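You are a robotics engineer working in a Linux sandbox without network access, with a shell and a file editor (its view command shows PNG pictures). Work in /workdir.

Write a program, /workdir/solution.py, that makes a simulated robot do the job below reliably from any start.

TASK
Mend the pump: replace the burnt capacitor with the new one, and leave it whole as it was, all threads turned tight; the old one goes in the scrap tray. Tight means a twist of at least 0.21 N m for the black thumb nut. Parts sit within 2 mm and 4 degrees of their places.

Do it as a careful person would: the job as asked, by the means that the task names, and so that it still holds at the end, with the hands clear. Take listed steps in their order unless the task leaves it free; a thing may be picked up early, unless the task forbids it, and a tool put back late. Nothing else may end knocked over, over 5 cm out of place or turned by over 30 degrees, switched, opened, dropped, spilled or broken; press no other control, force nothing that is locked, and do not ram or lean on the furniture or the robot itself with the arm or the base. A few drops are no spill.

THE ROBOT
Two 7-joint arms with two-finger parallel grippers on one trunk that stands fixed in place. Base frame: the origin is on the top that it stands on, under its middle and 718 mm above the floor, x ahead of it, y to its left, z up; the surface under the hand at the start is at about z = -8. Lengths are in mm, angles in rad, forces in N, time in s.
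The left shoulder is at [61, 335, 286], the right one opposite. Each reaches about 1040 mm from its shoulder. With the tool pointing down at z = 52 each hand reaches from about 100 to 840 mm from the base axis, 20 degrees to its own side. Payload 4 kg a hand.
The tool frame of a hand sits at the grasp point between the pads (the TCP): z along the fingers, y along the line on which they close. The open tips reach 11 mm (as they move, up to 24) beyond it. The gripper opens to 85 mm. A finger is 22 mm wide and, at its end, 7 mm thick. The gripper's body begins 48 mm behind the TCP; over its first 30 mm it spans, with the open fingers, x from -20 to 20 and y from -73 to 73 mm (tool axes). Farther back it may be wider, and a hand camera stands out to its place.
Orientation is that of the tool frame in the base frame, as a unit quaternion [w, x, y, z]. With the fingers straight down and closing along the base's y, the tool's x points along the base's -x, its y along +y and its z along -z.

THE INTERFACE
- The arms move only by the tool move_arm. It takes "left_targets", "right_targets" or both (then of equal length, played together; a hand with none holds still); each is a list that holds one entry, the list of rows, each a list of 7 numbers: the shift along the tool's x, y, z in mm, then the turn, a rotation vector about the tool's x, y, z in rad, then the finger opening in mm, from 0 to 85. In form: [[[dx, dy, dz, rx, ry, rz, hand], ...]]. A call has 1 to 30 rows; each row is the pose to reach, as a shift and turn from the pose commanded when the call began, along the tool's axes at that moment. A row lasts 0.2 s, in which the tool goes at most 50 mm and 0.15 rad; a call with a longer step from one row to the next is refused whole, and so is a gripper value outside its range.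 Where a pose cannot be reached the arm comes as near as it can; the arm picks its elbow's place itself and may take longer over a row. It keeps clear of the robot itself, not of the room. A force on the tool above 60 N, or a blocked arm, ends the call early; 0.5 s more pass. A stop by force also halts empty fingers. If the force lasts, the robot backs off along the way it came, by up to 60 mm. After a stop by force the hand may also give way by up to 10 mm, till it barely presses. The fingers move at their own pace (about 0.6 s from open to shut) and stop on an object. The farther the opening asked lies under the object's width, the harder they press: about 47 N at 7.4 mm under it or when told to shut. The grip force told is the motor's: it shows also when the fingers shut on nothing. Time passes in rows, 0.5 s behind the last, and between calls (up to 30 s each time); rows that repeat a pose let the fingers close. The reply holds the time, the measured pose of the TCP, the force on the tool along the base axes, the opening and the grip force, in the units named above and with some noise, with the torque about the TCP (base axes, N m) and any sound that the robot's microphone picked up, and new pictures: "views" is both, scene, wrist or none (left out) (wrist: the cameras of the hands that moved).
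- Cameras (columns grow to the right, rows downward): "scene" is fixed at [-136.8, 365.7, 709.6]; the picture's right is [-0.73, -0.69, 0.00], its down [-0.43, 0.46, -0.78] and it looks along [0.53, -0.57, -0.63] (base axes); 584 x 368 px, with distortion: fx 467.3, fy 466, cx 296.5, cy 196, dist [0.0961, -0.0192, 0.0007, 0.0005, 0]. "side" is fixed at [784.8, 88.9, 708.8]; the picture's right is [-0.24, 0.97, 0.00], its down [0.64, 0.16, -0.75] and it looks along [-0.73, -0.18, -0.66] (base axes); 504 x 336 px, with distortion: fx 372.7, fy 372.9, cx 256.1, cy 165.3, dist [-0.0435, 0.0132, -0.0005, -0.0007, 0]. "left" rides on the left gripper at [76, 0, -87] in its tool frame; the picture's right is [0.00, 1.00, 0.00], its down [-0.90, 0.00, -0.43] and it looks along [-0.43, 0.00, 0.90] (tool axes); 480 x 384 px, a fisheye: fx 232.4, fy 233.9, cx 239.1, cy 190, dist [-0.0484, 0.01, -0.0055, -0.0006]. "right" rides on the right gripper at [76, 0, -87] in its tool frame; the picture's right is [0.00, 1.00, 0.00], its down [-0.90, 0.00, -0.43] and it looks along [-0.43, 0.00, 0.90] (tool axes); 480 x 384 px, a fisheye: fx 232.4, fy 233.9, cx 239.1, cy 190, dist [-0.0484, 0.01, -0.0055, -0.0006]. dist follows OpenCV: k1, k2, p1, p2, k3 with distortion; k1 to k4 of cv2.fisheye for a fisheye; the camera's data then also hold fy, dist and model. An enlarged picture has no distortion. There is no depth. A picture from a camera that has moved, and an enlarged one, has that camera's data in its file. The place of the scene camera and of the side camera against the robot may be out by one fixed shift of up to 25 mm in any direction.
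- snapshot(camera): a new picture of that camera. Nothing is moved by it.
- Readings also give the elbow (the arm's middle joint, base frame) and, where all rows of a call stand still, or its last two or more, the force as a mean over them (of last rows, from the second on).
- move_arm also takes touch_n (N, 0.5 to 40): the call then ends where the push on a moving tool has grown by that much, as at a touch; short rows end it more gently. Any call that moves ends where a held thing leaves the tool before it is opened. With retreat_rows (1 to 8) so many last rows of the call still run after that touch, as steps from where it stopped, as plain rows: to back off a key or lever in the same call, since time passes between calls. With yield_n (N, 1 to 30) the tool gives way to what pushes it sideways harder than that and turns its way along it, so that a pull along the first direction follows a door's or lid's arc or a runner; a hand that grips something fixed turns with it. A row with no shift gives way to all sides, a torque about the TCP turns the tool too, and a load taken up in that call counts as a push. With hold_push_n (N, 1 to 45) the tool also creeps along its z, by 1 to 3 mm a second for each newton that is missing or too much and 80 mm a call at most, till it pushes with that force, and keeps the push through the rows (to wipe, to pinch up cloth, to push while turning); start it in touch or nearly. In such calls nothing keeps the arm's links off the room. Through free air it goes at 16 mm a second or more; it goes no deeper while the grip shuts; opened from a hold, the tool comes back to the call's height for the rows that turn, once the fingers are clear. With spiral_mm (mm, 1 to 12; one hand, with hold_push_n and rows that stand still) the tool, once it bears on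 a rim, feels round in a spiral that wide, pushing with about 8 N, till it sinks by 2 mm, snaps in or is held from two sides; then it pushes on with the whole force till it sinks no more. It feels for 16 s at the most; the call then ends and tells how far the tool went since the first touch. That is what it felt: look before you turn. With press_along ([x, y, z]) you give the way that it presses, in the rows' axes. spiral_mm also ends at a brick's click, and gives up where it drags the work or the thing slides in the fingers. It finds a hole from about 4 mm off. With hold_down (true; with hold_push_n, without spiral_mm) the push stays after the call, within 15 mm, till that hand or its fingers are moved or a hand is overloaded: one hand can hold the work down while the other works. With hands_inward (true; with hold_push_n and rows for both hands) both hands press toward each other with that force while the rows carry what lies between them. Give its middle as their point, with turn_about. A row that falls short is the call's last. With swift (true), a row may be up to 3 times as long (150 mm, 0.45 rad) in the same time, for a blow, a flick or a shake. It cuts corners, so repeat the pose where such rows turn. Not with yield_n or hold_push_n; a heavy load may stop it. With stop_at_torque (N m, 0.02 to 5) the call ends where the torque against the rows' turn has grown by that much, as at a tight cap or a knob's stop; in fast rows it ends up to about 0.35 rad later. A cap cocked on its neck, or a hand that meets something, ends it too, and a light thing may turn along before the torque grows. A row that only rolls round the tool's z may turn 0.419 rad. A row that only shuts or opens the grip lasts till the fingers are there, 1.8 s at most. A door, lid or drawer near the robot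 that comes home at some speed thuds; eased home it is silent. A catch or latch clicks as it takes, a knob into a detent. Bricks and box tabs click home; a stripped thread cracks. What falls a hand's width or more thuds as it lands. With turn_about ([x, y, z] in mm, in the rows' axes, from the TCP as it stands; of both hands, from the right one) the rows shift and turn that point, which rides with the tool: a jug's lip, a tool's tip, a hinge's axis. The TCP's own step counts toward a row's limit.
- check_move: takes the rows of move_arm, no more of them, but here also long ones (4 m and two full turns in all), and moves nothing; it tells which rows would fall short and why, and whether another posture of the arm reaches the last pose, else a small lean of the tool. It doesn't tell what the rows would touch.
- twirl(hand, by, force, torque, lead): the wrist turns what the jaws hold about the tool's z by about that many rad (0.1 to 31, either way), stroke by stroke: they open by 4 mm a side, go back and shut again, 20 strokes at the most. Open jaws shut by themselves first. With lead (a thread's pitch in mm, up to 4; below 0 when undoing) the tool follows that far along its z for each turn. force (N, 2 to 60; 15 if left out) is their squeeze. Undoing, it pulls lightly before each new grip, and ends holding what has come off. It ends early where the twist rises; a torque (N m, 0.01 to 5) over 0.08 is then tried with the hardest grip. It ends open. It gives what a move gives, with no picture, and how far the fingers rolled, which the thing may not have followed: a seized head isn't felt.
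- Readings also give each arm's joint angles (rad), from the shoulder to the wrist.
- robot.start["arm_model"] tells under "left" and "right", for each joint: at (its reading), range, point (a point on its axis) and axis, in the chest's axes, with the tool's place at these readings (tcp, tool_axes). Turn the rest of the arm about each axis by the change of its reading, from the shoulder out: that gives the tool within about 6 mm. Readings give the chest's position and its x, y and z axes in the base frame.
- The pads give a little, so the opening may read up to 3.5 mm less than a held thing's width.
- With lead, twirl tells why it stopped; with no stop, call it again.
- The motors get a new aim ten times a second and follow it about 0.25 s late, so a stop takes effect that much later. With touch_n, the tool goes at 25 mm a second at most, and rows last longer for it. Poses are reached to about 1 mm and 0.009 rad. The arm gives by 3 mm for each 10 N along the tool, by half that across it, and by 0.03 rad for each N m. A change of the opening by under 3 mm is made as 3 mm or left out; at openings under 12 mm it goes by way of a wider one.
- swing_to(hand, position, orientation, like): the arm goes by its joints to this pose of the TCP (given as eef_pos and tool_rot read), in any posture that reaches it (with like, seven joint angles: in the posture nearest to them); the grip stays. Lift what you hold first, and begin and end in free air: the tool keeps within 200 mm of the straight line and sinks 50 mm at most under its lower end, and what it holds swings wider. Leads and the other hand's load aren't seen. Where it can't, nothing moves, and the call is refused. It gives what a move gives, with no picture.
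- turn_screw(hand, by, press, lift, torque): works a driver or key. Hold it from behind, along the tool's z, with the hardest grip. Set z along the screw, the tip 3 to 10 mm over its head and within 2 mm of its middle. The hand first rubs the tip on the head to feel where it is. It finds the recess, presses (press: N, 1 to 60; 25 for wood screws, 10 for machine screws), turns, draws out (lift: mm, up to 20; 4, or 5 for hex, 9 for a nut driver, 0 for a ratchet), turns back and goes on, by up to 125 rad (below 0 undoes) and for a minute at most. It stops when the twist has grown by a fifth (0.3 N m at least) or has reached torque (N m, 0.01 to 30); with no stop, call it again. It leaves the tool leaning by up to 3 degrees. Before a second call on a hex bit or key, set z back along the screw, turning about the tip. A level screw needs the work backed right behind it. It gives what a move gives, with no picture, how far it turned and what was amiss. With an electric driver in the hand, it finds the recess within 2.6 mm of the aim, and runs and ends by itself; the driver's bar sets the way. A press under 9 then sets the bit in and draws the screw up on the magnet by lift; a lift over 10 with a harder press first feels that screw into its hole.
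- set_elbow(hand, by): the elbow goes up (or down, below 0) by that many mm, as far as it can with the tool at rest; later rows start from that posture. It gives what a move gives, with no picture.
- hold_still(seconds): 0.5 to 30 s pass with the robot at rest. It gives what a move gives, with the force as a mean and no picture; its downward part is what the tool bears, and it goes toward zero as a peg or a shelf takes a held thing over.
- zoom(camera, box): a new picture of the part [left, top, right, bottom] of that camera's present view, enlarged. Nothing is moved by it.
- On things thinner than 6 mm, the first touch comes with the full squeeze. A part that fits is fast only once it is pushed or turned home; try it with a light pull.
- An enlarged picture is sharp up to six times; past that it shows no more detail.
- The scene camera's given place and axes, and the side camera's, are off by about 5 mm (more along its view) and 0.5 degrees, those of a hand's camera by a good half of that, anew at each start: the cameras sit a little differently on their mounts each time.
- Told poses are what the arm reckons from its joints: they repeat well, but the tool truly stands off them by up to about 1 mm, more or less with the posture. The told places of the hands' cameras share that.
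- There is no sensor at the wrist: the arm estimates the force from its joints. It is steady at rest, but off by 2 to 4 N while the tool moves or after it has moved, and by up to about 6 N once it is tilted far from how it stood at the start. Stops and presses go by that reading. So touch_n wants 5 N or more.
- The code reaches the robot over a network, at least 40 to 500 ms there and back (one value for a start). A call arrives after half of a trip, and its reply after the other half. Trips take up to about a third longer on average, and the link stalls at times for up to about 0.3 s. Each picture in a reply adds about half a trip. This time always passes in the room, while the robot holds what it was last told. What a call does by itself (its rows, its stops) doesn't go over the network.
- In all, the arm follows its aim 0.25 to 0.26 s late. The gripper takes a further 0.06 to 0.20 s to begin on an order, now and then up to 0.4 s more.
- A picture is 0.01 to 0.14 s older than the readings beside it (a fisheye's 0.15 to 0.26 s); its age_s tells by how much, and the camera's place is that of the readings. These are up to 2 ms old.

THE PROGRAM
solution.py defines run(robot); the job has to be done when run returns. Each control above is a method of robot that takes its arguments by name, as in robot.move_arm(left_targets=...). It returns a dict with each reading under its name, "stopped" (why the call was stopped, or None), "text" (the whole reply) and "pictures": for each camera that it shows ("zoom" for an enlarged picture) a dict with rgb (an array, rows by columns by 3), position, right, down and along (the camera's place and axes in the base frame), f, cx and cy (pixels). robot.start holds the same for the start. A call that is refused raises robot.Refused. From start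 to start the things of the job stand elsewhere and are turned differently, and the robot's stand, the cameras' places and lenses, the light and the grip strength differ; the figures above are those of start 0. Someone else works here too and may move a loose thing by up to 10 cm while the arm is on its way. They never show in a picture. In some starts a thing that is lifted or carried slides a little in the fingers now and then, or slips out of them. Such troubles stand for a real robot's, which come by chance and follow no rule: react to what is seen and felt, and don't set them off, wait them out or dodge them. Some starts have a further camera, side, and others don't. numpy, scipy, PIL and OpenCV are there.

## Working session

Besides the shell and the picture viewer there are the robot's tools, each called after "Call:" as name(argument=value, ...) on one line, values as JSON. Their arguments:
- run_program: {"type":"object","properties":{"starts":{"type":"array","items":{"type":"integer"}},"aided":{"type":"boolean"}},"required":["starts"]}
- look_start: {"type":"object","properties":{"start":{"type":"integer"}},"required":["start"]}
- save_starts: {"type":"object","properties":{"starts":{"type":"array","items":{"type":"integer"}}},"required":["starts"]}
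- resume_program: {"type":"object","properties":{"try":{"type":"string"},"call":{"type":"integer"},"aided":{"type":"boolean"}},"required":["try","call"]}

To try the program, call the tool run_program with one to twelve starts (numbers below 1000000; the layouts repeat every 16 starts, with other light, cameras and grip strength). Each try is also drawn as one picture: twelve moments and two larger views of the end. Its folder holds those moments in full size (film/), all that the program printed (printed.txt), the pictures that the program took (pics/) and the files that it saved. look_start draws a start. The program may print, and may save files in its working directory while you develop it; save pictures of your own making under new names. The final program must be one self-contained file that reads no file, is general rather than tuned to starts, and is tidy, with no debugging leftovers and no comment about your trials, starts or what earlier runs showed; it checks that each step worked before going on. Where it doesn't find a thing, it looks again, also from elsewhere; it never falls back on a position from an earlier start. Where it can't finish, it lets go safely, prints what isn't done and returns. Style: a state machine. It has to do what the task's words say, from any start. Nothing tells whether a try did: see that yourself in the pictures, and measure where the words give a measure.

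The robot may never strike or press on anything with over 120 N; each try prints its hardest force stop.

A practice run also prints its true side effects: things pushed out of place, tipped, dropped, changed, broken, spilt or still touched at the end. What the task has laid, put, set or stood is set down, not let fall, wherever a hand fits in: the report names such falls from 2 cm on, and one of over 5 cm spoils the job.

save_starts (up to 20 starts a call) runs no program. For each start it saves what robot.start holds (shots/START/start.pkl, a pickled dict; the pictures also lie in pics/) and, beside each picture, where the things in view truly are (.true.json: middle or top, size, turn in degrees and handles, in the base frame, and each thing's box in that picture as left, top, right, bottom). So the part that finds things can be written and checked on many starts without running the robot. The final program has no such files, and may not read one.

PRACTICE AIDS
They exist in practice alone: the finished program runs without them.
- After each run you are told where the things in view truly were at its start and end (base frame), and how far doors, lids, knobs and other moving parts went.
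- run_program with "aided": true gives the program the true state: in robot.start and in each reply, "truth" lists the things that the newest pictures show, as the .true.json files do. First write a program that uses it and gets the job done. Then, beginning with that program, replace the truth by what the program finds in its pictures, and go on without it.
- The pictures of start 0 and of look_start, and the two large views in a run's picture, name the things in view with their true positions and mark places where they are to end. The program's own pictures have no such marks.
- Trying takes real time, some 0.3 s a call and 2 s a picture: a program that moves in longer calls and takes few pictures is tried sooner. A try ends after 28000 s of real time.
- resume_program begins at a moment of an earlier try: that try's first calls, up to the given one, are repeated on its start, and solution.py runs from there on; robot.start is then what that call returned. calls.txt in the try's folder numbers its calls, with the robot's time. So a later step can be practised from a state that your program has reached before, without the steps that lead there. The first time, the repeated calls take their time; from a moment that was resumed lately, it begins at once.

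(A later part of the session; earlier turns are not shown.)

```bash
    The ways: "foot" is across it near the blades with the camera on their side, so that the other hand can take
    it by its top; "across" is anywhere across it; "ends" is from the blades' tips to its top."""
    axis, radius = can[:3, 2], CAN_RADIUS * size
    width, least_depth = ((CAN_LENGTH + BLADE_LENGTH) * size, 7) if way == "ends" else (2 * radius, 3)
    if way == "foot":
        ways = [(12, -axis, lean) for lean in (0, 0.2, 0.45, 0.7)]
    else:
        places, side = ((12, 24, 36), axis) if way == "across" else ([(CAN_LENGTH - BLADE_LENGTH) / 2], np.cross(axis, Z))
        ways = itertools.product(places, (side, -side), (0, 0.3, -0.3, 0.55, -0.55, 0.8, -0.8))
    tips = oblong(finger_reach(width) * Z, 22, width + 26)
    poses, costs = [], []
    for place, camera_side, lean in ways:
        for tilt in (0,) if way == "ends" else (0, -0.2, 0.2, -0.35, 0.35):
            for depth in range(11, least_depth - 1, -2):
                T = (frame(apply(can, place * size * Z), -Z, camera_side) @ spin(tilt * X) @ spin(-lean * Y)
                     @ shift(z=depth - finger_reach(width)))
                if apply(T, tips)[:, 2].min() > can[2, 3] - radius + 2:
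                    poses.append(T)
                    costs.append(10 * abs(lean - 0.1) + 20 * abs(tilt) + 0.8 * (11 - depth))
    return np.array(poses), np.array(costs), width


def presses(pump, size):
    """Tool poses at which shut finger tips hover 5 mm over the board, and what each costs.

    The nearer to the socket they press, the better they keep the pump from tipping."""
    tips, poses, costs = oblong(finger_reach(0) * Z, 22, 14), [], []
    for spot in ((-6, 17), (-6, -17), (6, 16), (6, -16), (14, 0), (15, 12), (15, -12)):
        for azimuth in np.arange(-5, 6) * math.pi / 8:
            for lean in (0.6, 0.8, 1.0, 1.2):
                for roll in ROLLS[::3]:
                    T = frame((0, 0, 0), -math.cos(lean) * Z - math.sin(lean) * heading(azimuth), Z) @ spin(roll * Z)
                    corners = apply(T, tips)
                    lowest = corners[np.argsort(corners[:, 2])[:2]].mean(0)
                    poses.append(pump @ pose(size * np.array([*spot, BOARD[2]]) + 5 * Z - lowest) @ T)
                    costs.append(0.25 * spot[0] + 0.2 * abs(spot[1]))
    return np.array(poses), np.array(costs)
EOF
cat > src/80_job.py <<'EOF'


# ---------------------------------------------------------------- the job

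TIGHT = 0.32        # N m asked of the last turn, well over the 0.21 N m that count as tight
HOLD_DOWN = 35.0    # N on the board while the old capacitor is pulled


class Job(Bench):
    """Each state does one step, checks it and names the next state."""

    def __init__(self, robot):
        super().__init__(robot)
        self.views = [arm.eye.first for arm in self.rig.arms]
        self.surveys, self.measured, self.scrapped = 0, False, False

    # -- finding everything

    def survey(self):
        self.rig.table, self.surveys = -5.0, self.surveys + 1
        offset = 70 * heading(2.0 * self.surveys) * (self.surveys > 1)
        self.rest(self.main)
        for arm in (self.helper, self.main):
            for x, y, yaw, lean in ((260, 130, math.pi, 0), (330, 40, 0, 0), (230, 140, 0, -0.35), (380, 560, 0, 0)):
                T = downward(offset * (y < 500) + (x, y * arm.side, 420), yaw)
                try:
                    arm.travel([T @ spin(lean * Y), T @ spin(0.6 * Z), T @ spin(-0.6 * Z)], 85)
                except Trouble:
                    continue
                self.views.append(arm.eye.look())
        self.find_pump()
        points = landmarks(self.views)
        points = points[(np.abs(points[:, 2] - 140) < 125) & (self.rig.distance(points) > 30)]
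        leaflet = find_leaflet(points, self.rig.table)
        if leaflet is not None:
            self.note("leaflet", leaflet)
            self.footprints += list(apply(leaflet, oblong(0 * X, 0.9 * LEAFLET_WIDTH, 0))[:, :2])
        for name in ("tray", "block", "new"):
            height = self.rig.table + (CAN_RADIUS if name == "new" else LOOKS[name][1][2])
            for T in self.sightings(name, self.views, height):
                if self.rig.distance(T[:3, 3], (name,)) > 0:
                    self.note_sighting(name, T)
                    self.footprints.append(T[:2, 3])
                    break
        for name in ("tray", "new") + ("leaflet", "block") * (self.surveys == 1):
            if name not in self.places:
                raise Trouble(f"the {name} is nowhere to be seen")
        return "measure"

    def find_pump(self):
        """Looks closer at what may be the cover until the warning sign turns up."""
        for T in self.sightings("cover", self.views, self.rig.table + PUMP_HEIGHT):
            arm = self.looker(T[:3, 3])
            try:
                self.face(arm, T[:3, 3], (230, 280))
            except Trouble:
                continue
            cover = level_cover(arm.eye.zoom(T[:3, 3], 80), T[2, 3], self.size, 8.0)
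            if cover is not None:
                self.footprints += list(apply(cover, oblong(0 * X, 150, 108))[:, :2])
                return self.note_pump(cover)
        raise Trouble("the pump is nowhere to be seen")

    def measure(self):
        """Each hand looks at the warning sign from all round, to learn its camera's place and the pump's."""
        def ease(arm):
            return (arm.rate(top_grasps(self.socket, self.size), 40, self.rig.solids).max()
                    + arm.rate(nut_grasps(self.places["tray"] @ shift(z=40), 1), 40, self.rig.solids).max().clip(-100))

        self.helper, self.main = sorted(self.rig.arms, key=ease)
        for arm in (self.helper, self.main):
            self.rest(arm.other)
            if not self.circle(arm) and arm is self.main:
                raise Missing("cover")
        self.measured = True
        return "unscrew"

    def circle(self, arm):
        """Tells whether the hand saw the sign well enough."""
        def sign():
            return apply(self.places["pump"], SIGN.mean(0) * self.size)

        axes = downward(sign() + 60 * Z, 0)
        axes = (axes @ spin(-arm.chain.solve(axes)[0][0, 6] * arm.chain.sense * Z))[:3, :3]
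        order, sights, miss = arm.chain.sense * (-1 if arm.joints[6] > 0 else 1), [], np.inf
        for roll, height, lean in ((-2.4, 170, 0 * X), (-1.6, 100, 0.4 * Y), (-0.8, 60, 0 * X), (-0.5, 75, -0.4 * X),
                                   (0.3, 75, 0.4 * X), (0.8, 60, 0 * X), (1.6, 75, -0.3 * Y), (2.4, 60, 0 * X)):
            away = np.cross(unit(sign() - arm.chain.shoulder), Z)
            ways = list(itertools.product((0, 50, 100), (0, 0.35, 0.7, 1.0, -0.35)))
            poses = [pose(sign(), turn(slant * away) @ axes) @ spin(roll * order * Z) @ spin(lean) @ shift(z=-height - more)
                     for more, slant in ways]
            try:
                arm.travel(arm.ranked(poses, 85, np.abs(ways) @ (0.2, 40), back=0), 85)
            except Trouble:
                continue
            view = arm.eye.zoom(sign(), 45)
            corners = sign_near(view, self.places["pump"], self.size)
            if corners is not None:
                sights.append((view, corners))
            if corners is not None and len(sights) > 1:
                cover, size, miss = calibrate(arm.eye, sights, self.places["pump"], self.size)
                if miss < 1.5:
                    self.size, self.rig.table = size, cover[2, 3] - PUMP_HEIGHT * size
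                    self.note_pump(cover)
        if len(sights) < 5 or miss > 1.5:
            arm.eye.correction = np.zeros(6)
        return len(sights) >= 5 and miss <= 1.5

    # -- opening the pump

    def for_turning(self, poses, way, room=1.5):
        """Of the tool poses at the nut, those first that leave the wrist room to turn that way."""
        chain = self.main.chain
        costs = 6 * np.abs(chain.solve(poses)[0][:, 6] + room * way * chain.sense)
        return np.array(self.main.ranked(poses, 45, costs, ("nut", "cover", "stud", *CANS)))

    def reach_nut(self, way):
        """Brings the open hand round the nut on the stud."""
        arm = self.main
        self.rest(arm.other)
        arm.travel(self.for_turning(nut_grasps(self.places["pump"], self.size), way) @ shift(z=-50), 45)
        self.note_pump(self.see_cover(arm))
        self.reach(arm, self.for_turning(nut_grasps(self.places["pump"], self.size), way)[0], 45)

    def unscrew(self):
        arm = self.main
        self.reach_nut(-1)
        for _ in range(8):
            if "come off" in arm.act("twirl", by=-25.0, force=25.0, lead=-1.0, torque=0.7)["text"]:
                break
        else:
            raise Trouble("the nut does not come off")
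        self.fitted.remove("nut")
        self.hold(arm, "nut", inverse(nut_grasps(np.eye(4), self.size)[0]))
        arm.opening = 0.0
        arm.advance(-25)
        return "park_nut"

    def park_nut(self):
        self.park(self.main, 0.0)
        return "lift_cover"

    def grip_cover(self):
        arm, ignore = self.main, ("cover", "stud", *CANS)

        def grasps():
            return np.array(arm.ranked(cover_grasps(self.places["cover"], self.size), 75, np.array([0, 3]), ignore))

        self.rest(arm.other)
        arm.travel(grasps() @ shift(z=-70), 75)
        cover = self.see_cover(arm)
        self.note_pump(cover) if "cover" in self.fitted else self.note("cover", cover)
        self.reach(arm, grasps()[0], 75)
        self.take(arm, "cover", COVER_WIDTH * self.size, 5.0)

    def lift_cover(self):
        arm = self.main
        self.grip_cover()
        arm.advance(-12, 3)
        arm.advance(-(COVER_HEIGHT + STUD_HEIGHT) * self.size - 4, 12)
        self.fitted.remove("cover")
        return "park_cover"

    def park_cover(self):
        self.park(self.main, COVER_HEIGHT * self.size)
        return "pull_old"

    # -- the old capacitor

    def hold_down(self):
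        """The helper presses on the board, for the pump is light enough to come up with the capacitor."""
        arm = self.helper
        poses, costs = presses(self.places["pump"], self.size)
        poses = np.array(arm.ranked(poses, 0, costs, back=45, other=True))
        arm.grip(0)
        T = arm.travel(shift(z=6) @ poses @ shift(z=-45), within=1.0) @ shift(z=45)
        if arm.feel(T, 5, 12) or not arm.feel(shift(z=-20) @ T, 1.5, 9):
            raise Trouble("the helping hand does not find the board")
        arm.play([arm.aim] * 8, hold_push_n=HOLD_DOWN, hold_down=True, press_along=(-arm.aim[2, :3]).tolist())
        return T

    def pull_old(self):
        arm = self.main

        def grasps():
            return np.array(arm.ranked(top_grasps(self.socket, self.size), 44, np.array([0, 3]), ("old", "stud")))

        self.rest(arm.other)
        arm.travel(grasps() @ shift(z=-55), 44)
        self.see_board(arm)
        self.reach(arm, grasps()[0], 44)
        self.take(arm, "old", 2 * CAN_RADIUS * self.size)
        press = self.hold_down()
        seated, unloaded = arm.aim, arm.reading("wrist_force")[2]
        arm.advance(-26, 2)
        if arm.reading("wrist_force")[2] < unloaded - 10:
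            arm.go(seated, step=2)
            raise Trouble("the old capacitor does not come out")
        self.fitted.remove("old")
        self.helper.go(press, step=5)
        self.helper.advance(-45)
        arm.advance(-60, 15)
        self.rest(self.helper)
        return "scrap_old"

    def scrap_old(self):
        arm = self.main if self.main.holds else self.helper
        self.face(arm, self.middle("tray"), (130, 200), ahead=70)
        self.spot("tray", arm.eye.look(), 130)
        floor = self.places["tray"] @ shift(z=3 + BLADE_LENGTH * self.size)
        poses = [floor @ spin(yaw * Z) @ inverse(arm.grasp) for yaw in np.arange(16) * math.pi / 8]
        self.lower(arm, arm.ranked(poses, 45, np.tile([6, 3, 0, 3], 4), ("tray", "table")))
        arm.eye.zoom(self.middle("tray"), 80)
        self.scrapped = True
        return "pick_new"

    # -- the new capacitor

    def study_new(self, arm):
        """Looks at the lying capacitor from its ends, to learn just where it lies and which end has the blades."""
        can = lying([*self.middle("new")[:2], self.rig.table + CAN_RADIUS * self.size], bearing(self.places["new"][:3, 2]))
        seen = []
        for _ in range(2):
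            self.face(arm, apply(can, 10 * Z), side=-can[:3, 2])
            can, found, _, blades = self.see_can(arm, can, [0.5, 6, 6, 0.25, 0.02, 1e-4], 12)
            if found < 0.4:
                raise Missing("new")
            seen.append((blades, len(seen), frame(can[:3, 3], can[:3, 2] * (1, 1, 0), Z)))
            if blades > 0.4:
                break
            can = seen[-1][2] @ shift(z=CAN_LENGTH * self.size) @ spin(math.pi * X)
        self.note("new", max(seen)[2])

    def pick_new(self):
        self.study_new(self.looker(self.middle("new")))
        options, ignore = [], ("new", "table")
        for arm, way, cost in [(self.helper, "foot", 0)] + [(arm, way, cost) for arm in self.rig.arms
                                                            for way, cost in (("across", 25), ("ends", 35))]:
            poses, costs, width = lying_grasps(self.places["new"], self.size, way)
            options.append(((arm.rate(poses, width + 14, ignore) - costs).max() - cost, arm, way, poses, costs, width))
        _, arm, way, poses, costs, width = max(options, key=lambda option: option[0])
        self.rest(arm.other)
        poses = np.array(arm.ranked(poses, width + 14, costs, ignore))
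        T = arm.travel(poses @ shift(z=-60), width + 14) @ shift(z=60)
        can, found, _, _ = self.see_can(arm, self.places["new"], [0.5, 3, 3, 0.05, 0.02, 1e-4])
        if found < 0.35:
            raise Missing("new")
        T = pose((can - self.places["new"])[:3, 3] * (1, 1, 0)) @ T
        self.note("new", can)
        self.reach(arm, T, width + 14, back=45)
        self.take(arm, "new", width)
        arm.advance(-60, 15)
        return "hand_over" if way == "foot" else "relay_new"

    def relay_new(self):
        """Lays the capacitor where the helper can take it by its foot."""
        arm = self.main if self.main.holds else self.helper
        spots, costs = self.free_spots(self.middle("pump") * (1, 0.5, 1) + 80 * X, 120)
        cans = np.array([lying(spot + CAN_RADIUS * self.size * Z, yaw) for spot in spots for yaw in ROLLS])
        grasps, grasp_costs, width = lying_grasps(cans[0], self.size, "foot")
        foot = inverse(cans[0]) @ grasps[grasp_costs.argmin()]
        costs = np.repeat(costs, len(ROLLS)) - self.helper.rate(cans @ foot, width + 14, ("table",))
        poses = cans @ inverse(frame((0, 0, 0), Z, -arm.grasp[2, :3])) @ inverse(arm.grasp)
        self.lower(arm, arm.ranked(poses, arm.width + 14, costs, ("table",)))
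        return "pick_new"

    def meetings(self):
        """Poses of the helper for passing the capacitor, the best first."""
        giver, taker = self.helper, self.main
        level = inverse(frame((0, 0, 0), Z, giver.grasp[2, :3]))
        places = np.array(list(itertools.product((200, 270, 340, 410), (-200, -100, 0, 100, 200), (170, 250, 330))))
        cans, costs = [], []
        for place, safe in zip(places, self.on_table(places, 0)):
            for azimuth, lean, roll in itertools.product((1.1, 1.57, 2.0), (0.7, 1.0), (0, 0.4, -0.4)):
                axis = math.sin(lean) * heading(azimuth * taker.side) + math.cos(lean) * Z
                cans.append(frame(place, axis, -Z) @ spin(roll * Z) @ level)
                costs.append(0.03 * place[2] + 5 * abs(roll) + 10 * (not safe))
        takes = np.array([top_grasps(can, self.size) for can in cans])
        costs = costs - taker.rate(takes, 50, back=90).reshape(-1, 2).max(1)
        return giver.ranked(np.array(cans) @ inverse(giver.grasp), 50, costs, back=90)

    def read_blades(self, looker, holder):
        """Puts the holder's grasp of the capacitor right by what the looker's camera sees of the blades."""
        can, _, rolled, blades = self.see_can(looker, holder.pose @ holder.grasp, [2.5, 2.5, 3, 0.05, 0.05, 1e-4], 7)
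        if blades < 0.33:
            raise Trouble("the capacitor's blades are not to be seen")
        holder.grasp = inverse(holder.pose) @ pose(can[:3, 3], rolled[:3, :3])

    def hand_over(self):
        giver, taker = self.helper, self.main
        self.read_blades(giver, giver)
        giver.travel(self.meetings())
        self.read_blades(giver, giver)
        can = giver.pose @ giver.grasp
        grasp = inverse(can) @ taker.choose(top_grasps(can, self.size), 50, back=90)
        taker.travel(can @ grasp @ shift(z=-85), 50)
        taker.go(can @ grasp @ shift(z=-35), within=0.7)
        can, found, _, _ = self.see_can(taker, can, [3, 3, 2, 0.03, 0.03, 1e-4], 7)
        if found < 0.3:
            raise Trouble("the new capacitor is not to be seen in the helping hand")
        self.places["new"] = can
        taker.go(can @ grasp @ shift(z=-28), within=0.7)
        if taker.feel(can @ grasp, 4, 10) and taker.feel(can @ grasp, 4, 10):
            raise Trouble("the hands met")
        self.take(taker, "new", 2 * CAN_RADIUS * self.size)
        giver.holds, giver.load = None, ()
        giver.grip(55)
        giver.advance(-45)
        giver.go(giver.aim @ shift(x=35))
        self.read_blades(giver, taker)
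        giver.advance(-50)
        return "plug_in"

    def plug_in(self):
        arm, depth = self.main, BLADE_LENGTH * self.size

        def homes():
            poses = np.array([self.socket @ spin(roll * Z) @ inverse(arm.grasp) for roll in (0, math.pi)])
            return np.array(arm.ranked(poses, 40, 3 * poses[:, :3, 0] @ self.socket[:3, 0], ("stud", "pump")))

        self.rest(arm.other)
        self.peer(arm, self.middle("pump"), homes()[0], 35, 135)
        self.see_board(arm)
        arm.travel(shift(z=75) @ homes())
        can, found, _, _ = self.see_can(arm, arm.pose @ arm.grasp, [2, 1, 2, 0.01, 0.04, 1e-4], 4)
        if found > 0.3:
            arm.grasp = inverse(arm.pose) @ can
        T = homes()[0]
        arm.seat(T, depth, depth - 2.3, 1.0)
        self.rig.heard.clear()
        for force in (32.0, 40.0):
            if not any("snap" in sound for sound in self.rig.heard):
                arm.feel(shift(*(arm.pose - T)[:2, 3], -22) @ T, 1.0, force)
        if arm.pose[2, 3] > T[2, 3] + 2.5 and not any("snap" in sound for sound in self.rig.heard):
            raise Trouble("the new capacitor does not go home")
        self.let_go(arm)
        self.fitted.add("new")
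        arm.advance(-55)
        self.see_board(arm)
        return "take_cover"

    # -- closing the pump

    def take_cover(self):
        self.grip_cover()
        self.main.advance(-30, 10)
        return "fit_cover"

    def fit_cover(self):
        arm, lift = self.main, (COVER_HEIGHT + STUD_HEIGHT) * self.size
        self.peer(arm, self.middle("pump"), self.places["pump"] @ inverse(arm.grasp), 85, 150)
        self.see_board(arm)
        arm.travel(shift(z=lift + 15) @ self.places["pump"] @ inverse(arm.grasp))
        cover = arm.pose @ arm.grasp
        view = arm.eye.zoom(apply(cover, COVER_MIDDLE * X), 50)
        corners = sign_near(view, cover, self.size)
        if corners is not None:
            cover, miss = fit_sign(view, corners, cover, self.size, np.array([3, 1, 3, 0.005, 0.03, 0.01]))
            arm.grasp = inverse(arm.pose) @ cover if miss < 3 else arm.grasp
        T = self.places["pump"] @ inverse(arm.grasp)
        arm.go(shift(z=lift + 5) @ T, within=0.7)
        if arm.feel(shift(z=18) @ T, 5, 9) and arm.feel(shift(z=18) @ T, 5, 9):
            raise Trouble("the cover meets something on its way down")
        arm.seat(T, 13.0, 2.2, 0.8)
        self.let_go(arm)
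        self.fitted.add("cover")
        arm.advance(-70)
        self.note("cover", self.places["pump"])
        if abs(self.see_cover(arm, doubt=5.0)[2, 3] - self.places["pump"][2, 3]) > 2:
            raise Trouble("the cover does not sit on the pump")
        return "take_nut"

    def take_nut(self):
        arm = self.main

        def grasps():
            return np.array(arm.ranked(nut_grasps(self.places["nut"], self.size), 50, ignore=("nut", "table")))

        self.rest(arm.other)
        arm.travel(grasps() @ shift(z=-55), 50)
        self.spot("nut", arm.eye.zoom(self.middle("nut"), 35), 30)
        self.reach(arm, grasps()[0], 50)
        self.take(arm, "nut", NUT_WIDTH * self.size)
        arm.advance(-50, 15)
        return "start_nut"

    def start_nut(self):
        """Gives the nut its first turn without letting go, and tries with a light pull whether it has caught."""
        arm, rim = self.main, STUD_HEIGHT * self.size

        def homes():
            return self.for_turning(np.array([self.places["pump"] @ spin(roll * Z) @ inverse(arm.grasp) for roll in ROLLS]), 1, 2.4)

        self.peer(arm, apply(self.places["pump"], SIGN.mean(0) * self.size), homes()[0], 35, 75)
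        cover = self.see_cover(arm)
        if gap(cover, self.places["pump"])[0] > 2:
            self.note_pump(cover)
        arm.travel(shift(z=40) @ homes())
        self.places["nut"] = nut = arm.pose @ arm.grasp
        for T in self.sightings("nut", [arm.eye.zoom(self.middle("nut"), 25)]):
            if np.linalg.norm(T[:3, 3] - self.middle("nut")) < 6:
                arm.grasp = inverse(arm.pose) @ pose(T[:3, 3] - self.middle("nut")) @ nut
                break
        T = homes()[0]
        arm.go(shift(z=rim + 4) @ T, step=15, within=0.4)
        if not arm.feel(shift(z=1) @ T, 0.8, 6):
            raise Trouble("the nut does not find the stud")
        about = arm.aim @ arm.grasp
        arm.play([about @ spin(-0.14 * k * Z) @ inverse(arm.grasp) for k in range(1, 31)], hold_push_n=6.0)
        caught = arm.aim
        arm.go(shift(z=4.5) @ caught, step=1.0)
        if arm.pose[2, 3] > caught[2, 3] + 3:
            raise Trouble("the nut has not caught the thread")
        arm.go(caught, step=2)
        self.let_go(arm)
        self.fitted.add("nut")
        return "tighten"

    def tighten(self):
        arm = self.main
        for _ in range(6):
            if "torque asked for" in arm.act("twirl", by=25.0, force=25.0, lead=1.0, torque=TIGHT)["text"]:
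                break
        else:
            raise Trouble("the nut does not come tight")
        arm.grip(50)
        arm.advance(-60)
        arm.eye.zoom(self.places["pump"][:3, 3], 60)
        return "finish"

    def finish(self):
        for arm in self.rig.arms:
            self.rest(arm)
        return "done"
EOF
python3 - <<'EOF'
def sub(f, a, b):
    s = open(f).read(); assert s.count(a) == 1, (f, a, s.count(a)); open(f, 'w').write(s.replace(a, b))
sub('/workdir/src/30_motion.py', '''        self.aim = self.pose
        return reply
''', '''        self.aim = self.pose
        if control == "twirl":
            self.opening = min(85.0, self.width)
        return reply
''')
EOF
cat > fake2.py <<'EOF'
exec(open('/workdir/fake.py').read().split('def make(')[0].replace('G = Job.measure', 'G = Job.measure'))
EXTRA = {4: dict(tray=(120, 631, 60), block=(30, 198, 0), leaflet=(-150, 400, 95)), 8: dict(tray=(11, 210, 100), block=(40, -195, 0), leaflet=(-170, 0, 90)), 14: dict(block=(236, 27, 0))}
AXIS = {1: -159, 7: -90}
Fake.hold_still = lambda s, **k: s.reply()
_tw = Fake.twirl
def tw(s, hand, by, **o):
    r = _tw(s, hand, by); r['text'] = 'come off, torque asked for'; return r
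Fake.twirl = tw
def make(st, end=1):
    r = Fake(st); job = r.job = Job(r); t = _t.truth(st); rig = job.rig
    p = t['blue water pump']; job.size = s = p['size'][0] / 223; rig.table = z = p['foot_top_z'][0]
    job.note_pump(upright([*t['black thumb nut']['centre'][:2], z + 183 * s], math.radians(p['yaw'])))
    job.footprints += list(apply(job.places['pump'], oblong(0 * X, 150, 108))[:, :2])
    for n, m in (('tray', 'scrap tray'), ('block', 'spares block'), ('leaflet', 'water pump leaflet')):
        x, y, yaw = (*t[m]['centre'][:2], t[m]['yaw']) if m in t else EXTRA[st][n]
        T = upright([x, y, z], math.radians(yaw))
        if n == 'leaflet': T = T @ shift(y=-94); job.footprints += list(apply(T, oblong(0 * X, 0.9 * LEAFLET_WIDTH, 0))[:, :2])
        else: job.footprints.append(T[:2, 3])
        job.note(n, T)
    k = t['new capacitor']; job.footprints.append(k['centre'][:2])
    yaw = AXIS.get(st % 16, k['yaw'] + 90)
    job.note('new', frame([*k['centre'][:2], z + 14.8 * s], end * heading(math.radians(yaw)), Z) @ shift(z=-20 * s))
    take = job.take
    def take2(arm, name, width, *a): r.thing[arm.name] = width; take(arm, name, width, *a)
    job.take = take2
    return r, job
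Eye.zoom = Eye.look = lambda s, *a, **k: s.first
EOF
cat > t/dry.py <<'EOF'
import sys; sys.path.insert(0,'/workdir')
from fake2 import *
import traceback
def dry(st, end=1):
    r,job=make(st, end)
    job.see_cover=lambda arm,**k: job.places['cover']
    job.see_can=lambda arm,can,*a: (can,1,can,1)
    job.see_board=lambda arm: None; job.spot=lambda *a: None; job.sightings=lambda *a: []
    G['sign_near']=lambda *a: np.zeros((3,2))
    cnt={}
    G['calibrate']=lambda eye,sights,cover,size:(cnt.update({eye.arm.name[0]:len(sights)}),(cover,size,0))[1]
    G['fit_sign']=lambda v,c,T,*a:(T,0)
    Arm.seat=lambda s,T,*a: s.go(T)
    out=[]; t0=time.time(); state='measure'; n=0
    hd=job.hold_down
    def hd2():
        try: T=hd(); D=inverse(job.places['pump'])@T; out.append(f"press {apply(D,24*Z)[:2].round()} z{D[:3,2].round(1)}"); return T
        except Trouble as e: out.append(f'NOHOLD {e}'); return job.helper.aim
    job.hold_down=hd2
    while state!='done' and n<25:
        n+=1
        try:
            was=state; state=getattr(job,state)()
        except Trouble as e:
            if 'caught' in str(e): job.let_go(job.main); state='tighten'; continue
            out.append(f'TROUBLE {state}: {e} @{[f.name for f in traceback.extract_tb(e.__traceback__)][1:]}'); break
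        if was=='park_cover': out.append(f"nut {job.places['nut'][:2,3].round()} cover {job.places['cover'][:2,3].round()}")
        if state=='relay_new': out.append('RELAY '+' '.join(f'{a.name} {a.width:.0f}' for a in job.rig.arms if a.holds))
        if was=='relay_new': out.append(f"to {job.middle('new').round()}")
        if was=='hand_over': out.append(f"meet {job.main.pose[:3,3].round()}")
    print(st,end,job.main.name,cnt,round(r.t),f'{time.time()-t0:.0f}s',*out,flush=True)
for st in sys.argv[1:]: dry(abs(int(st)), -1 if st[0]=='-' else 1)
EOF
export OMP_NUM_THREADS=1; (python3 t/dry.py 0 1 2 3 4 5 6 7 > /tmp/a.txt 2>&1 &  python3 t/dry.py 8 9 10 11 12 13 14 15 > /tmp/b.txt 2>&1; wait); cat /tmp/a.txt /tmp/b.txt
```

```text
0 1 left {'r': 8, 'l': 8} 281 6s nut [ 168. -111.] cover [ 228. -223.] NOHOLD the helping hand does not find the board RELAY right 56 to [123. 107.   2.] meet [ 410. -166.  210.]
1 1 left {'r': 8, 'l': 8} 306 7s nut [ 104. -119.] cover [ 325. -108.] NOHOLD the helping hand does not find the board RELAY right 56 to [ 90. 146.   5.] meet [340. 134. 210.]
2 1 left {'r': 8, 'l': 8} 280 5s nut [ 142. -114.] cover [152. -13.] NOHOLD the helping hand does not find the board meet [411. 145. 200.]
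3 1 left {'r': 8, 'l': 8} 275 4s nut [273. -43.] cover [315.  27.] NOHOLD the helping hand does not find the board meet [ 340. -155.  199.]
4 1 right {'l': 8, 'r': 8} 75 1s TROUBLE unscrew: the right hand finds no room there @['unscrew', 'reach_nut', 'for_turning', 'ranked']
5 1 left {'r': 8, 'l': 8} 300 5s nut [277. -59.] cover [ 295. -199.] NOHOLD the helping hand does not find the board meet [ 339. -155.  199.]
6 1 left {'r': 8, 'l': 8} 171 3s nut [266. -40.] cover [215. -88.] NOHOLD the helping hand does not find the board TROUBLE pick_new: the right hand finds no room there @['pick_new', 'ranked']
7 1 left {'r': 8, 'l': 8} 264 5s nut [ 116. -102.] cover [134.  28.] NOHOLD the helping hand does not find the board meet [341. 134. 210.]
8 1 right {'l': 8, 'r': 8} 79 1s TROUBLE park_cover: the right hand finds no room there @['park_cover', 'park', 'ranked']
9 1 left {'r': 8, 'l': 8} 179 4s nut [ 311. -144.] cover [  91. -125.] NOHOLD the helping hand does not find the board RELAY right 29 TROUBLE relay_new: the right hand finds no room there @['relay_new', 'ranked']
10 1 left {'r': 8, 'l': 8} 254 5s nut [ 136. -116.] cover [136.  71.] NOHOLD the helping hand does not find the board meet [340. 134. 210.]
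11 1 right {'l': 8, 'r': 8} 310 7s nut [174.  -6.] cover [276. -56.] NOHOLD the helping hand does not find the board RELAY right 59 to [171.  45.   8.] meet [ 341. -134.  211.]
12 1 left {'r': 8, 'l': 8} 300 5s nut [ 325. -176.] cover [ 105. -128.] NOHOLD the helping hand does not find the board meet [ 340. -155.  199.]
13 1 left {'r': 8, 'l': 8} 268 5s nut [ 171. -130.] cover [  69. -150.] NOHOLD the helping hand does not find the board meet [341. 135. 211.]
14 1 right {'l': 8, 'r': 8} 137 2s nut [228. 146.] cover [150.  95.] NOHOLD the helping hand does not find the board TROUBLE scrap_old: the right hand finds no room there @['scrap_old', 'ranked']
15 1 left {'r': 8, 'l': 8} 269 5s nut [ 146. -106.] cover [  67. -125.] NOHOLD the helping hand does not find the board meet [ 341. -156.  198.]
```

```bash
cd /workdir && ls -la . src t && wc -l src/*.py && cat src/10_geom.py src/20_arm.py
```

```text
.:
total 200
drwxr-xr-x  9 agent agent  4096 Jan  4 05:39 .
drwxr-xr-x 22 root  root   4096 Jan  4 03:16 ..
-rw-r--r--  1 agent agent  3740 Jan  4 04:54 dev.py
-rw-r--r--  1 agent agent   976 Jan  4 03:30 e1.py
-rw-r--r--  1 agent agent  1254 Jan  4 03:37 e2.py
-rw-r--r--  1 agent agent  1131 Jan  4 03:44 e3.py
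-rw-r--r--  1 agent agent  1365 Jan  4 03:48 e4.py
-rw-r--r--  1 agent agent  1633 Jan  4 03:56 e5.py
-rw-r--r--  1 agent agent  4540 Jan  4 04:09 e6.py
-rw-r--r--  1 agent agent  2743 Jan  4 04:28 e7.py
-rw-r--r--  1 agent agent  5411 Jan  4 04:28 fake.py
-rw-r--r--  1 agent agent  1740 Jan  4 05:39 fake2.py
-rw-r--r--  1 agent agent  2205 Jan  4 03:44 kin.py
-rw-r--r--  1 agent agent  4311 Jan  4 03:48 lib0.py
-rw-r--r--  1 agent agent   848 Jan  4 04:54 mk.py
-rw-r--r--  1 agent agent  1554 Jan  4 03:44 model.py
-rw-r--r--  1 agent agent   794 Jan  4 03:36 mont.py
-rw-r--r--  1 agent agent  1902 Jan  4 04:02 off.py
drwxr-xr-x  2 agent agent  4096 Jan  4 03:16 pics
-rwxr-xr-x  1 agent agent   131 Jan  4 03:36 pr.sh
drwxr-xr-x 30 agent agent  4096 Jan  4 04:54 runs
drwxr-xr-x 38 agent agent  4096 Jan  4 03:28 shots
-rw-r--r--  1 agent agent 70517 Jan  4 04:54 solution.py
drwxr-xr-x  2 agent agent  4096 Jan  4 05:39 src
drwxr-xr-x  3 agent agent  4096 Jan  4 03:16 start0
drwxr-xr-x  2 agent agent  4096 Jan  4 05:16 t
-rw-r--r--  1 agent agent   610 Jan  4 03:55 t.py
-rw-r--r--  1 agent agent   572 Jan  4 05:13 truth.py
drwxr-xr-x  2 agent agent  4096 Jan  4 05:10 view
-rw-r--r--  1 agent agent  1719 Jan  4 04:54 x1.py

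src:
total 92
drwxr-xr-x 2 agent agent  4096 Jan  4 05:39 .
drwxr-xr-x 9 agent agent  4096 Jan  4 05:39 ..
-rw-r--r-- 1 agent agent  3469 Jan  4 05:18 10_geom.py
-rw-r--r-- 1 agent agent  5613 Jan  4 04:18 20_arm.py
-rw-r--r-- 1 agent agent 12188 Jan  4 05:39 30_motion.py
-rw-r--r-- 1 agent agent  2727 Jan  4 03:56 40_eye.py
-rw-r--r-- 1 agent agent  3121 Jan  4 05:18 45_parts.py
-rw-r--r-- 1 agent agent  9873 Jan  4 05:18 50_see.py
-rw-r--r-- 1 agent agent  3590 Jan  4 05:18 55_find.py
-rw-r--r-- 1 agent agent 10861 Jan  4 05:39 70_bench.py
-rw-r--r-- 1 agent agent  3287 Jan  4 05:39 75_grasps.py
-rw-r--r-- 1 agent agent 20267 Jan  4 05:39 80_job.py

t:
total 60
drwxr-xr-x 2 agent agent 4096 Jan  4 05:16 .
drwxr-xr-x 9 agent agent 4096 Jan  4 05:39 ..
-rw-r--r-- 1 agent agent  644 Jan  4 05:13 a.py
-rw-r--r-- 1 agent agent 1174 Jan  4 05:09 bd.py
-rw-r--r-- 1 agent agent  759 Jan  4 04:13 bl.py
-rw-r--r-- 1 agent agent  881 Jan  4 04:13 bl2.py
-rw-r--r-- 1 agent agent 1218 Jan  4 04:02 cal1.py
-rw-r--r-- 1 agent agent 1247 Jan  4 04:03 cal2.py
-rw-r--r-- 1 agent agent 1950 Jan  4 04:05 cal3.py
-rw-r--r-- 1 agent agent  956 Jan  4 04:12 drift.py
-rw-r--r-- 1 agent agent 1772 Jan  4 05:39 dry.py
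-rw-r--r-- 1 agent agent  729 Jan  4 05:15 lf.py
-rw-r--r-- 1 agent agent 1242 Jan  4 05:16 lf2.py
-rw-r--r-- 1 agent agent 1645 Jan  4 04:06 pumpshape.py
-rw-r--r-- 1 agent agent 1312 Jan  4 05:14 sv.py
  132 src/10_geom.py
  103 src/20_arm.py
  244 src/30_motion.py
   58 src/40_eye.py
   62 src/45_parts.py
  210 src/50_see.py
   65 src/55_find.py
  219 src/70_bench.py
   65 src/75_grasps.py
  434 src/80_job.py
 1592 total
import itertools
import math

import cv2
import numpy as np
from scipy import ndimage
from scipy.optimize import least_squares
from scipy.spatial.transform import Rotation

HANDS = ("left", "right")
X, Y, Z = np.eye(3)


class Trouble(Exception):
    """A step did not work out; the state machine decides what comes next."""


class Missing(Trouble):
    def __init__(self, name):
        super().__init__(f"the {name} is not where it was")
        self.name = name


# ---------------------------------------------------------------- geometry

def unit(v):
    v = np.asarray(v, float)
    return v / (np.linalg.norm(v, axis=-1, keepdims=True) + 1e-12)


def turn(vector):
    return Rotation.from_rotvec(vector).as_matrix()


def turn_vector(matrix):
    return Rotation.from_matrix(matrix).as_rotvec()


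def wrap(angle, period=2 * math.pi):
    return (angle + period / 2) % period - period / 2


def heading(angle):
    return np.array([math.cos(angle), math.sin(angle), 0.0])


def bearing(v):
    return math.atan2(v[1], v[0])


def pose(position=(0, 0, 0), axes=np.eye(3)):
    T = np.eye(4)
    T[:3, :3], T[:3, 3] = axes, position
    return T


def shift(x=0.0, y=0.0, z=0.0):
    return pose((x, y, z))


def spin(vector):
    return pose(axes=turn(vector))


def frame(position, z, x):
    """The pose with this z axis whose x axis is as near to x as can be."""
    z = unit(z)
    y = unit(np.cross(z, x))
    return pose(position, np.column_stack([np.cross(y, z), y, z]))


def upright(position, yaw):
    return frame(position, Z, heading(yaw))


def downward(position, yaw):
    """A tool pose with the fingers down and the camera on the side that yaw names."""
    return frame(position, -Z, heading(yaw))


def inverse(T):
    return pose(-T[:3, :3].T @ T[:3, 3], T[:3, :3].T)


def apply(T, points):
    return np.asarray(points, float) @ T[:3, :3].T + T[:3, 3]


def nudged(T, step):
    """T moved by a shift and a rotation vector along its own axes."""
    return T @ pose(step[:3], turn(step[3:6]))


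def gap(A, B):
    """The distance and the angle between two poses."""
    return np.linalg.norm(A[:3, 3] - B[:3, 3]), np.linalg.norm(turn_vector(A[:3, :3].T @ B[:3, :3]))


def line(A, B, step=40.0, angle=0.13):
    """The poses after A on the straight way to B."""
    D = inverse(A) @ B
    whole = np.r_[D[:3, 3], turn_vector(D[:3, :3])]
    n = max(1, math.ceil(np.linalg.norm(whole[:3]) / step), math.ceil(np.linalg.norm(whole[3:]) / angle))
    return [nudged(A, whole * i / n) for i in range(1, n + 1)]


def ring(radius, z=0.0, n=40):
    return np.array([radius * heading(a) + z * Z for a in np.arange(n) * 2 * math.pi / n])


def oblong(middle, length, width):
    return middle + np.array([(-1, -1, 0), (1, -1, 0), (1, 1, 0), (-1, 1, 0)]) * (length / 2, width / 2, 0)


class Solid:
    """A box (three half sizes) or a cylinder along z (radius, half length)."""

    def __init__(self, T, *half):
        self.to_own, self.half = inverse(T), np.array(half, float)

    def distance(self, points):
        p = np.abs(apply(self.to_own, points))
        if len(self.half) == 2:
            p = np.stack([np.hypot(p[..., 0], p[..., 1]), p[..., 2]], -1)
        p = p - self.half
        return np.linalg.norm(np.maximum(p, 0), axis=-1) + np.minimum(p.max(-1), 0)


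def rod(a, b, radius):
    a, b = np.array(a, float), np.array(b, float)
    return Solid(frame((a + b) / 2, b - a, [0.6, 0.7, 0.1]), radius, np.linalg.norm(b - a) / 2)


# ---------------------------------------------------------------- the robot's own shape

MAST = [rod((0, 0, -20), (0, 0, 85), 48), Solid(shift(-15, 0, 92), 88, 34, 16),
        rod((0, 0, 90), (-270, 0, 1100), 22)]


def finger_reach(opening):
    """How far the finger tips stand out beyond the TCP."""
    return 24.0 - 13.0 * (opening / 85.0) ** 2.4


def hand_balls(opening):
    """The hand as balls (x, y, z, radius) in the tool frame."""
    y, tip = opening / 2, finger_reach(opening)
    balls = []
    for side in (-1, 1):
        balls += [(x, side * (y + 3.5), tip - z, 4.5) for x in (-7, 0, 7) for z in (4.5, 12, 20)]
        balls += [(x, side * (y + 7), tip - 31, 8) for x in (-5, 5)]
        balls += [(x, side * (y + 15), tip - 46, 13) for x in (-5, 5)]
        balls += [(0, side * (31 + 0.55 * y), -58, 19), (0, side * 44, -78, 20), (0, side * 20, -68, 21)]
        balls += [(62, side * 26, -158, 24)]
    balls += [(0, 0, z, 44) for z in (-112, -150)] + [(0, 0, z, 47) for z in (-195, -240, -300)]
    balls += [(84, 0, -102, 25), (60, 0, -158, 27), (-56, 0, -100, 24)]
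    return np.array(balls, float)


class Chain:
    """Forward and inverse kinematics of one arm, for many postures at a time."""

    def __init__(self, model, chest):
        self.at, self.range = np.array(model["at"]), np.array(model["range"])
        self.point, self.axis = apply(chest, model["point"]), unit(model["axis"]) @ chest[:3, :3].T
        tool = np.array(model["tool_axes"])
        self.tool = chest @ frame(model["tcp"], tool[2], tool[0])
        self.sense = np.sign(self.axis[6] @ self.tool[:3, 2])
        self.cross = np.cross(np.eye(3), self.axis[:, None, :])
        self.shoulder = np.r_[self.point[0, :2], self.point[1, 2]]

    def forward(self, q):
        """The tool poses, and each joint's point and axis."""
        d = (np.atleast_2d(q) - self.at)[..., None, None]
        steps = np.eye(3) + np.sin(d) * self.cross + (1 - np.cos(d)) * (self.cross @ self.cross)
        T = np.tile(np.eye(4), (len(d), 1, 1))
        points, axes = np.zeros((2, len(d), 7, 3))
        for i in range(7):
            points[:, i] = T[:, :3, :3] @ self.point[i] + T[:, :3, 3]
            axes[:, i] = T[:, :3, :3] @ self.axis[i]
            T[:, :3, :3] = T[:, :3, :3] @ steps[:, i]
            T[:, :3, 3] = points[:, i] - T[:, :3, :3] @ self.point[i]
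        return T @ self.tool, points, axes

    def solve(self, targets, seed=None):
        """Elbow-up postures for the tool poses, and the room (rad) left to the nearest joint's end."""
        targets = np.array(targets).reshape(-1, 4, 4)
        q = self.first_guess(targets) if seed is None else np.zeros((len(targets), 7)) + seed
        free = [0, 1, 3, 4, 5, 6]
        for _ in range(14):
            T, points, axes = self.forward(q)
            miss = np.c_[(targets[:, :3, 3] - T[:, :3, 3]) / 300,
                         turn_vector(targets[:, :3, :3] @ T[:, :3, :3].transpose(0, 2, 1))]
            J = np.concatenate([np.cross(axes, T[:, None, :3, 3] - points) / 300, axes], -1)[:, free]
            dq = np.linalg.solve(J @ J.transpose(0, 2, 1) + 1e-4 * np.eye(6), J @ miss[..., None])[..., 0]
            q[:, free] += dq / np.maximum(1, np.abs(dq).max(1, keepdims=True) / 0.6)
            if np.abs(miss).max() < 1e-4:
                break
        if seed is None:
            q = wrap(q)
        room = np.minimum(q - self.range[:, 0], self.range[:, 1] - q)
        room[:, 3] = np.minimum(room[:, 3] * 2, q[:, 3] - 0.25)
        room[:, 5] = np.minimum(room[:, 5], q[:, 5] - 0.1)
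        return q, np.where(np.abs(miss).max(1) < 2e-3, room.min(1), -1.0)

    def first_guess(self, targets):
        links = np.linalg.norm([self.point[3] - self.point[1], self.point[5] - self.point[3]], axis=1)
        wrist = targets[:, :3, 3] - np.linalg.norm(self.tool[:3, 3] - self.point[5]) * targets[:, :3, 2] - self.shoulder
        reach = np.linalg.norm(wrist, axis=1)
        q = np.zeros((len(targets), 7))
        q[:, 0] = np.arctan2(wrist[:, 1], wrist[:, 0]) * self.axis[0, 2]
        q[:, 3] = np.arccos(np.clip((reach ** 2 - links @ links) / (2 * links.prod()), -0.95, 0.99))
        q[:, 1] = np.arccos(wrist[:, 2] / reach) - np.arctan2(links[1] * np.sin(q[:, 3]),
                                                              links[0] + links[1] * np.cos(q[:, 3]))
        for joint, moved, wanted in ((4, 5, None), (5, 6, targets[:, :3, 2]), (6, None, targets[:, :3, 0])):
            T, points, axes = self.forward(q)
            about = axes[:, joint]
            if joint == 4:
                now, wanted = axes[:, 5], np.cross(T[:, :3, 2], targets[:, :3, 2])
            else:
                now = T[:, :3, 2 if joint == 5 else 0]
            q[:, joint] = np.arctan2((np.cross(now, wanted) * about).sum(1), (now * wanted).sum(1))
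        return q

    def balls(self, q, opening, load=()):
        """The hand, what it holds and the arm as balls in the base frame, and how many belong to the hand."""
        T, p, _ = self.forward(q)
        own = np.vstack([hand_balls(opening), np.reshape(load, (-1, 4))])
        hand = own[:, :3] @ T[:, :3, :3].transpose(0, 2, 1) + T[:, None, :3, 3]
        links = [(5, 3, t, 47) for t in np.linspace(0, 1, 6)] + [(3, 1, t, 50) for t in np.linspace(0, 1, 8)]
        arm = np.stack([p[:, a] + (p[:, b] - p[:, a]) * t for a, b, t, _ in links], 1)
        column = np.tile(self.shoulder - np.outer(np.arange(1, 6) * 55.0, Z), (len(T), 1, 1))
        return (np.concatenate([hand, arm, column], 1),
                np.r_[own[:, 3], [link[3] for link in links], [52] * 5], len(own))
```

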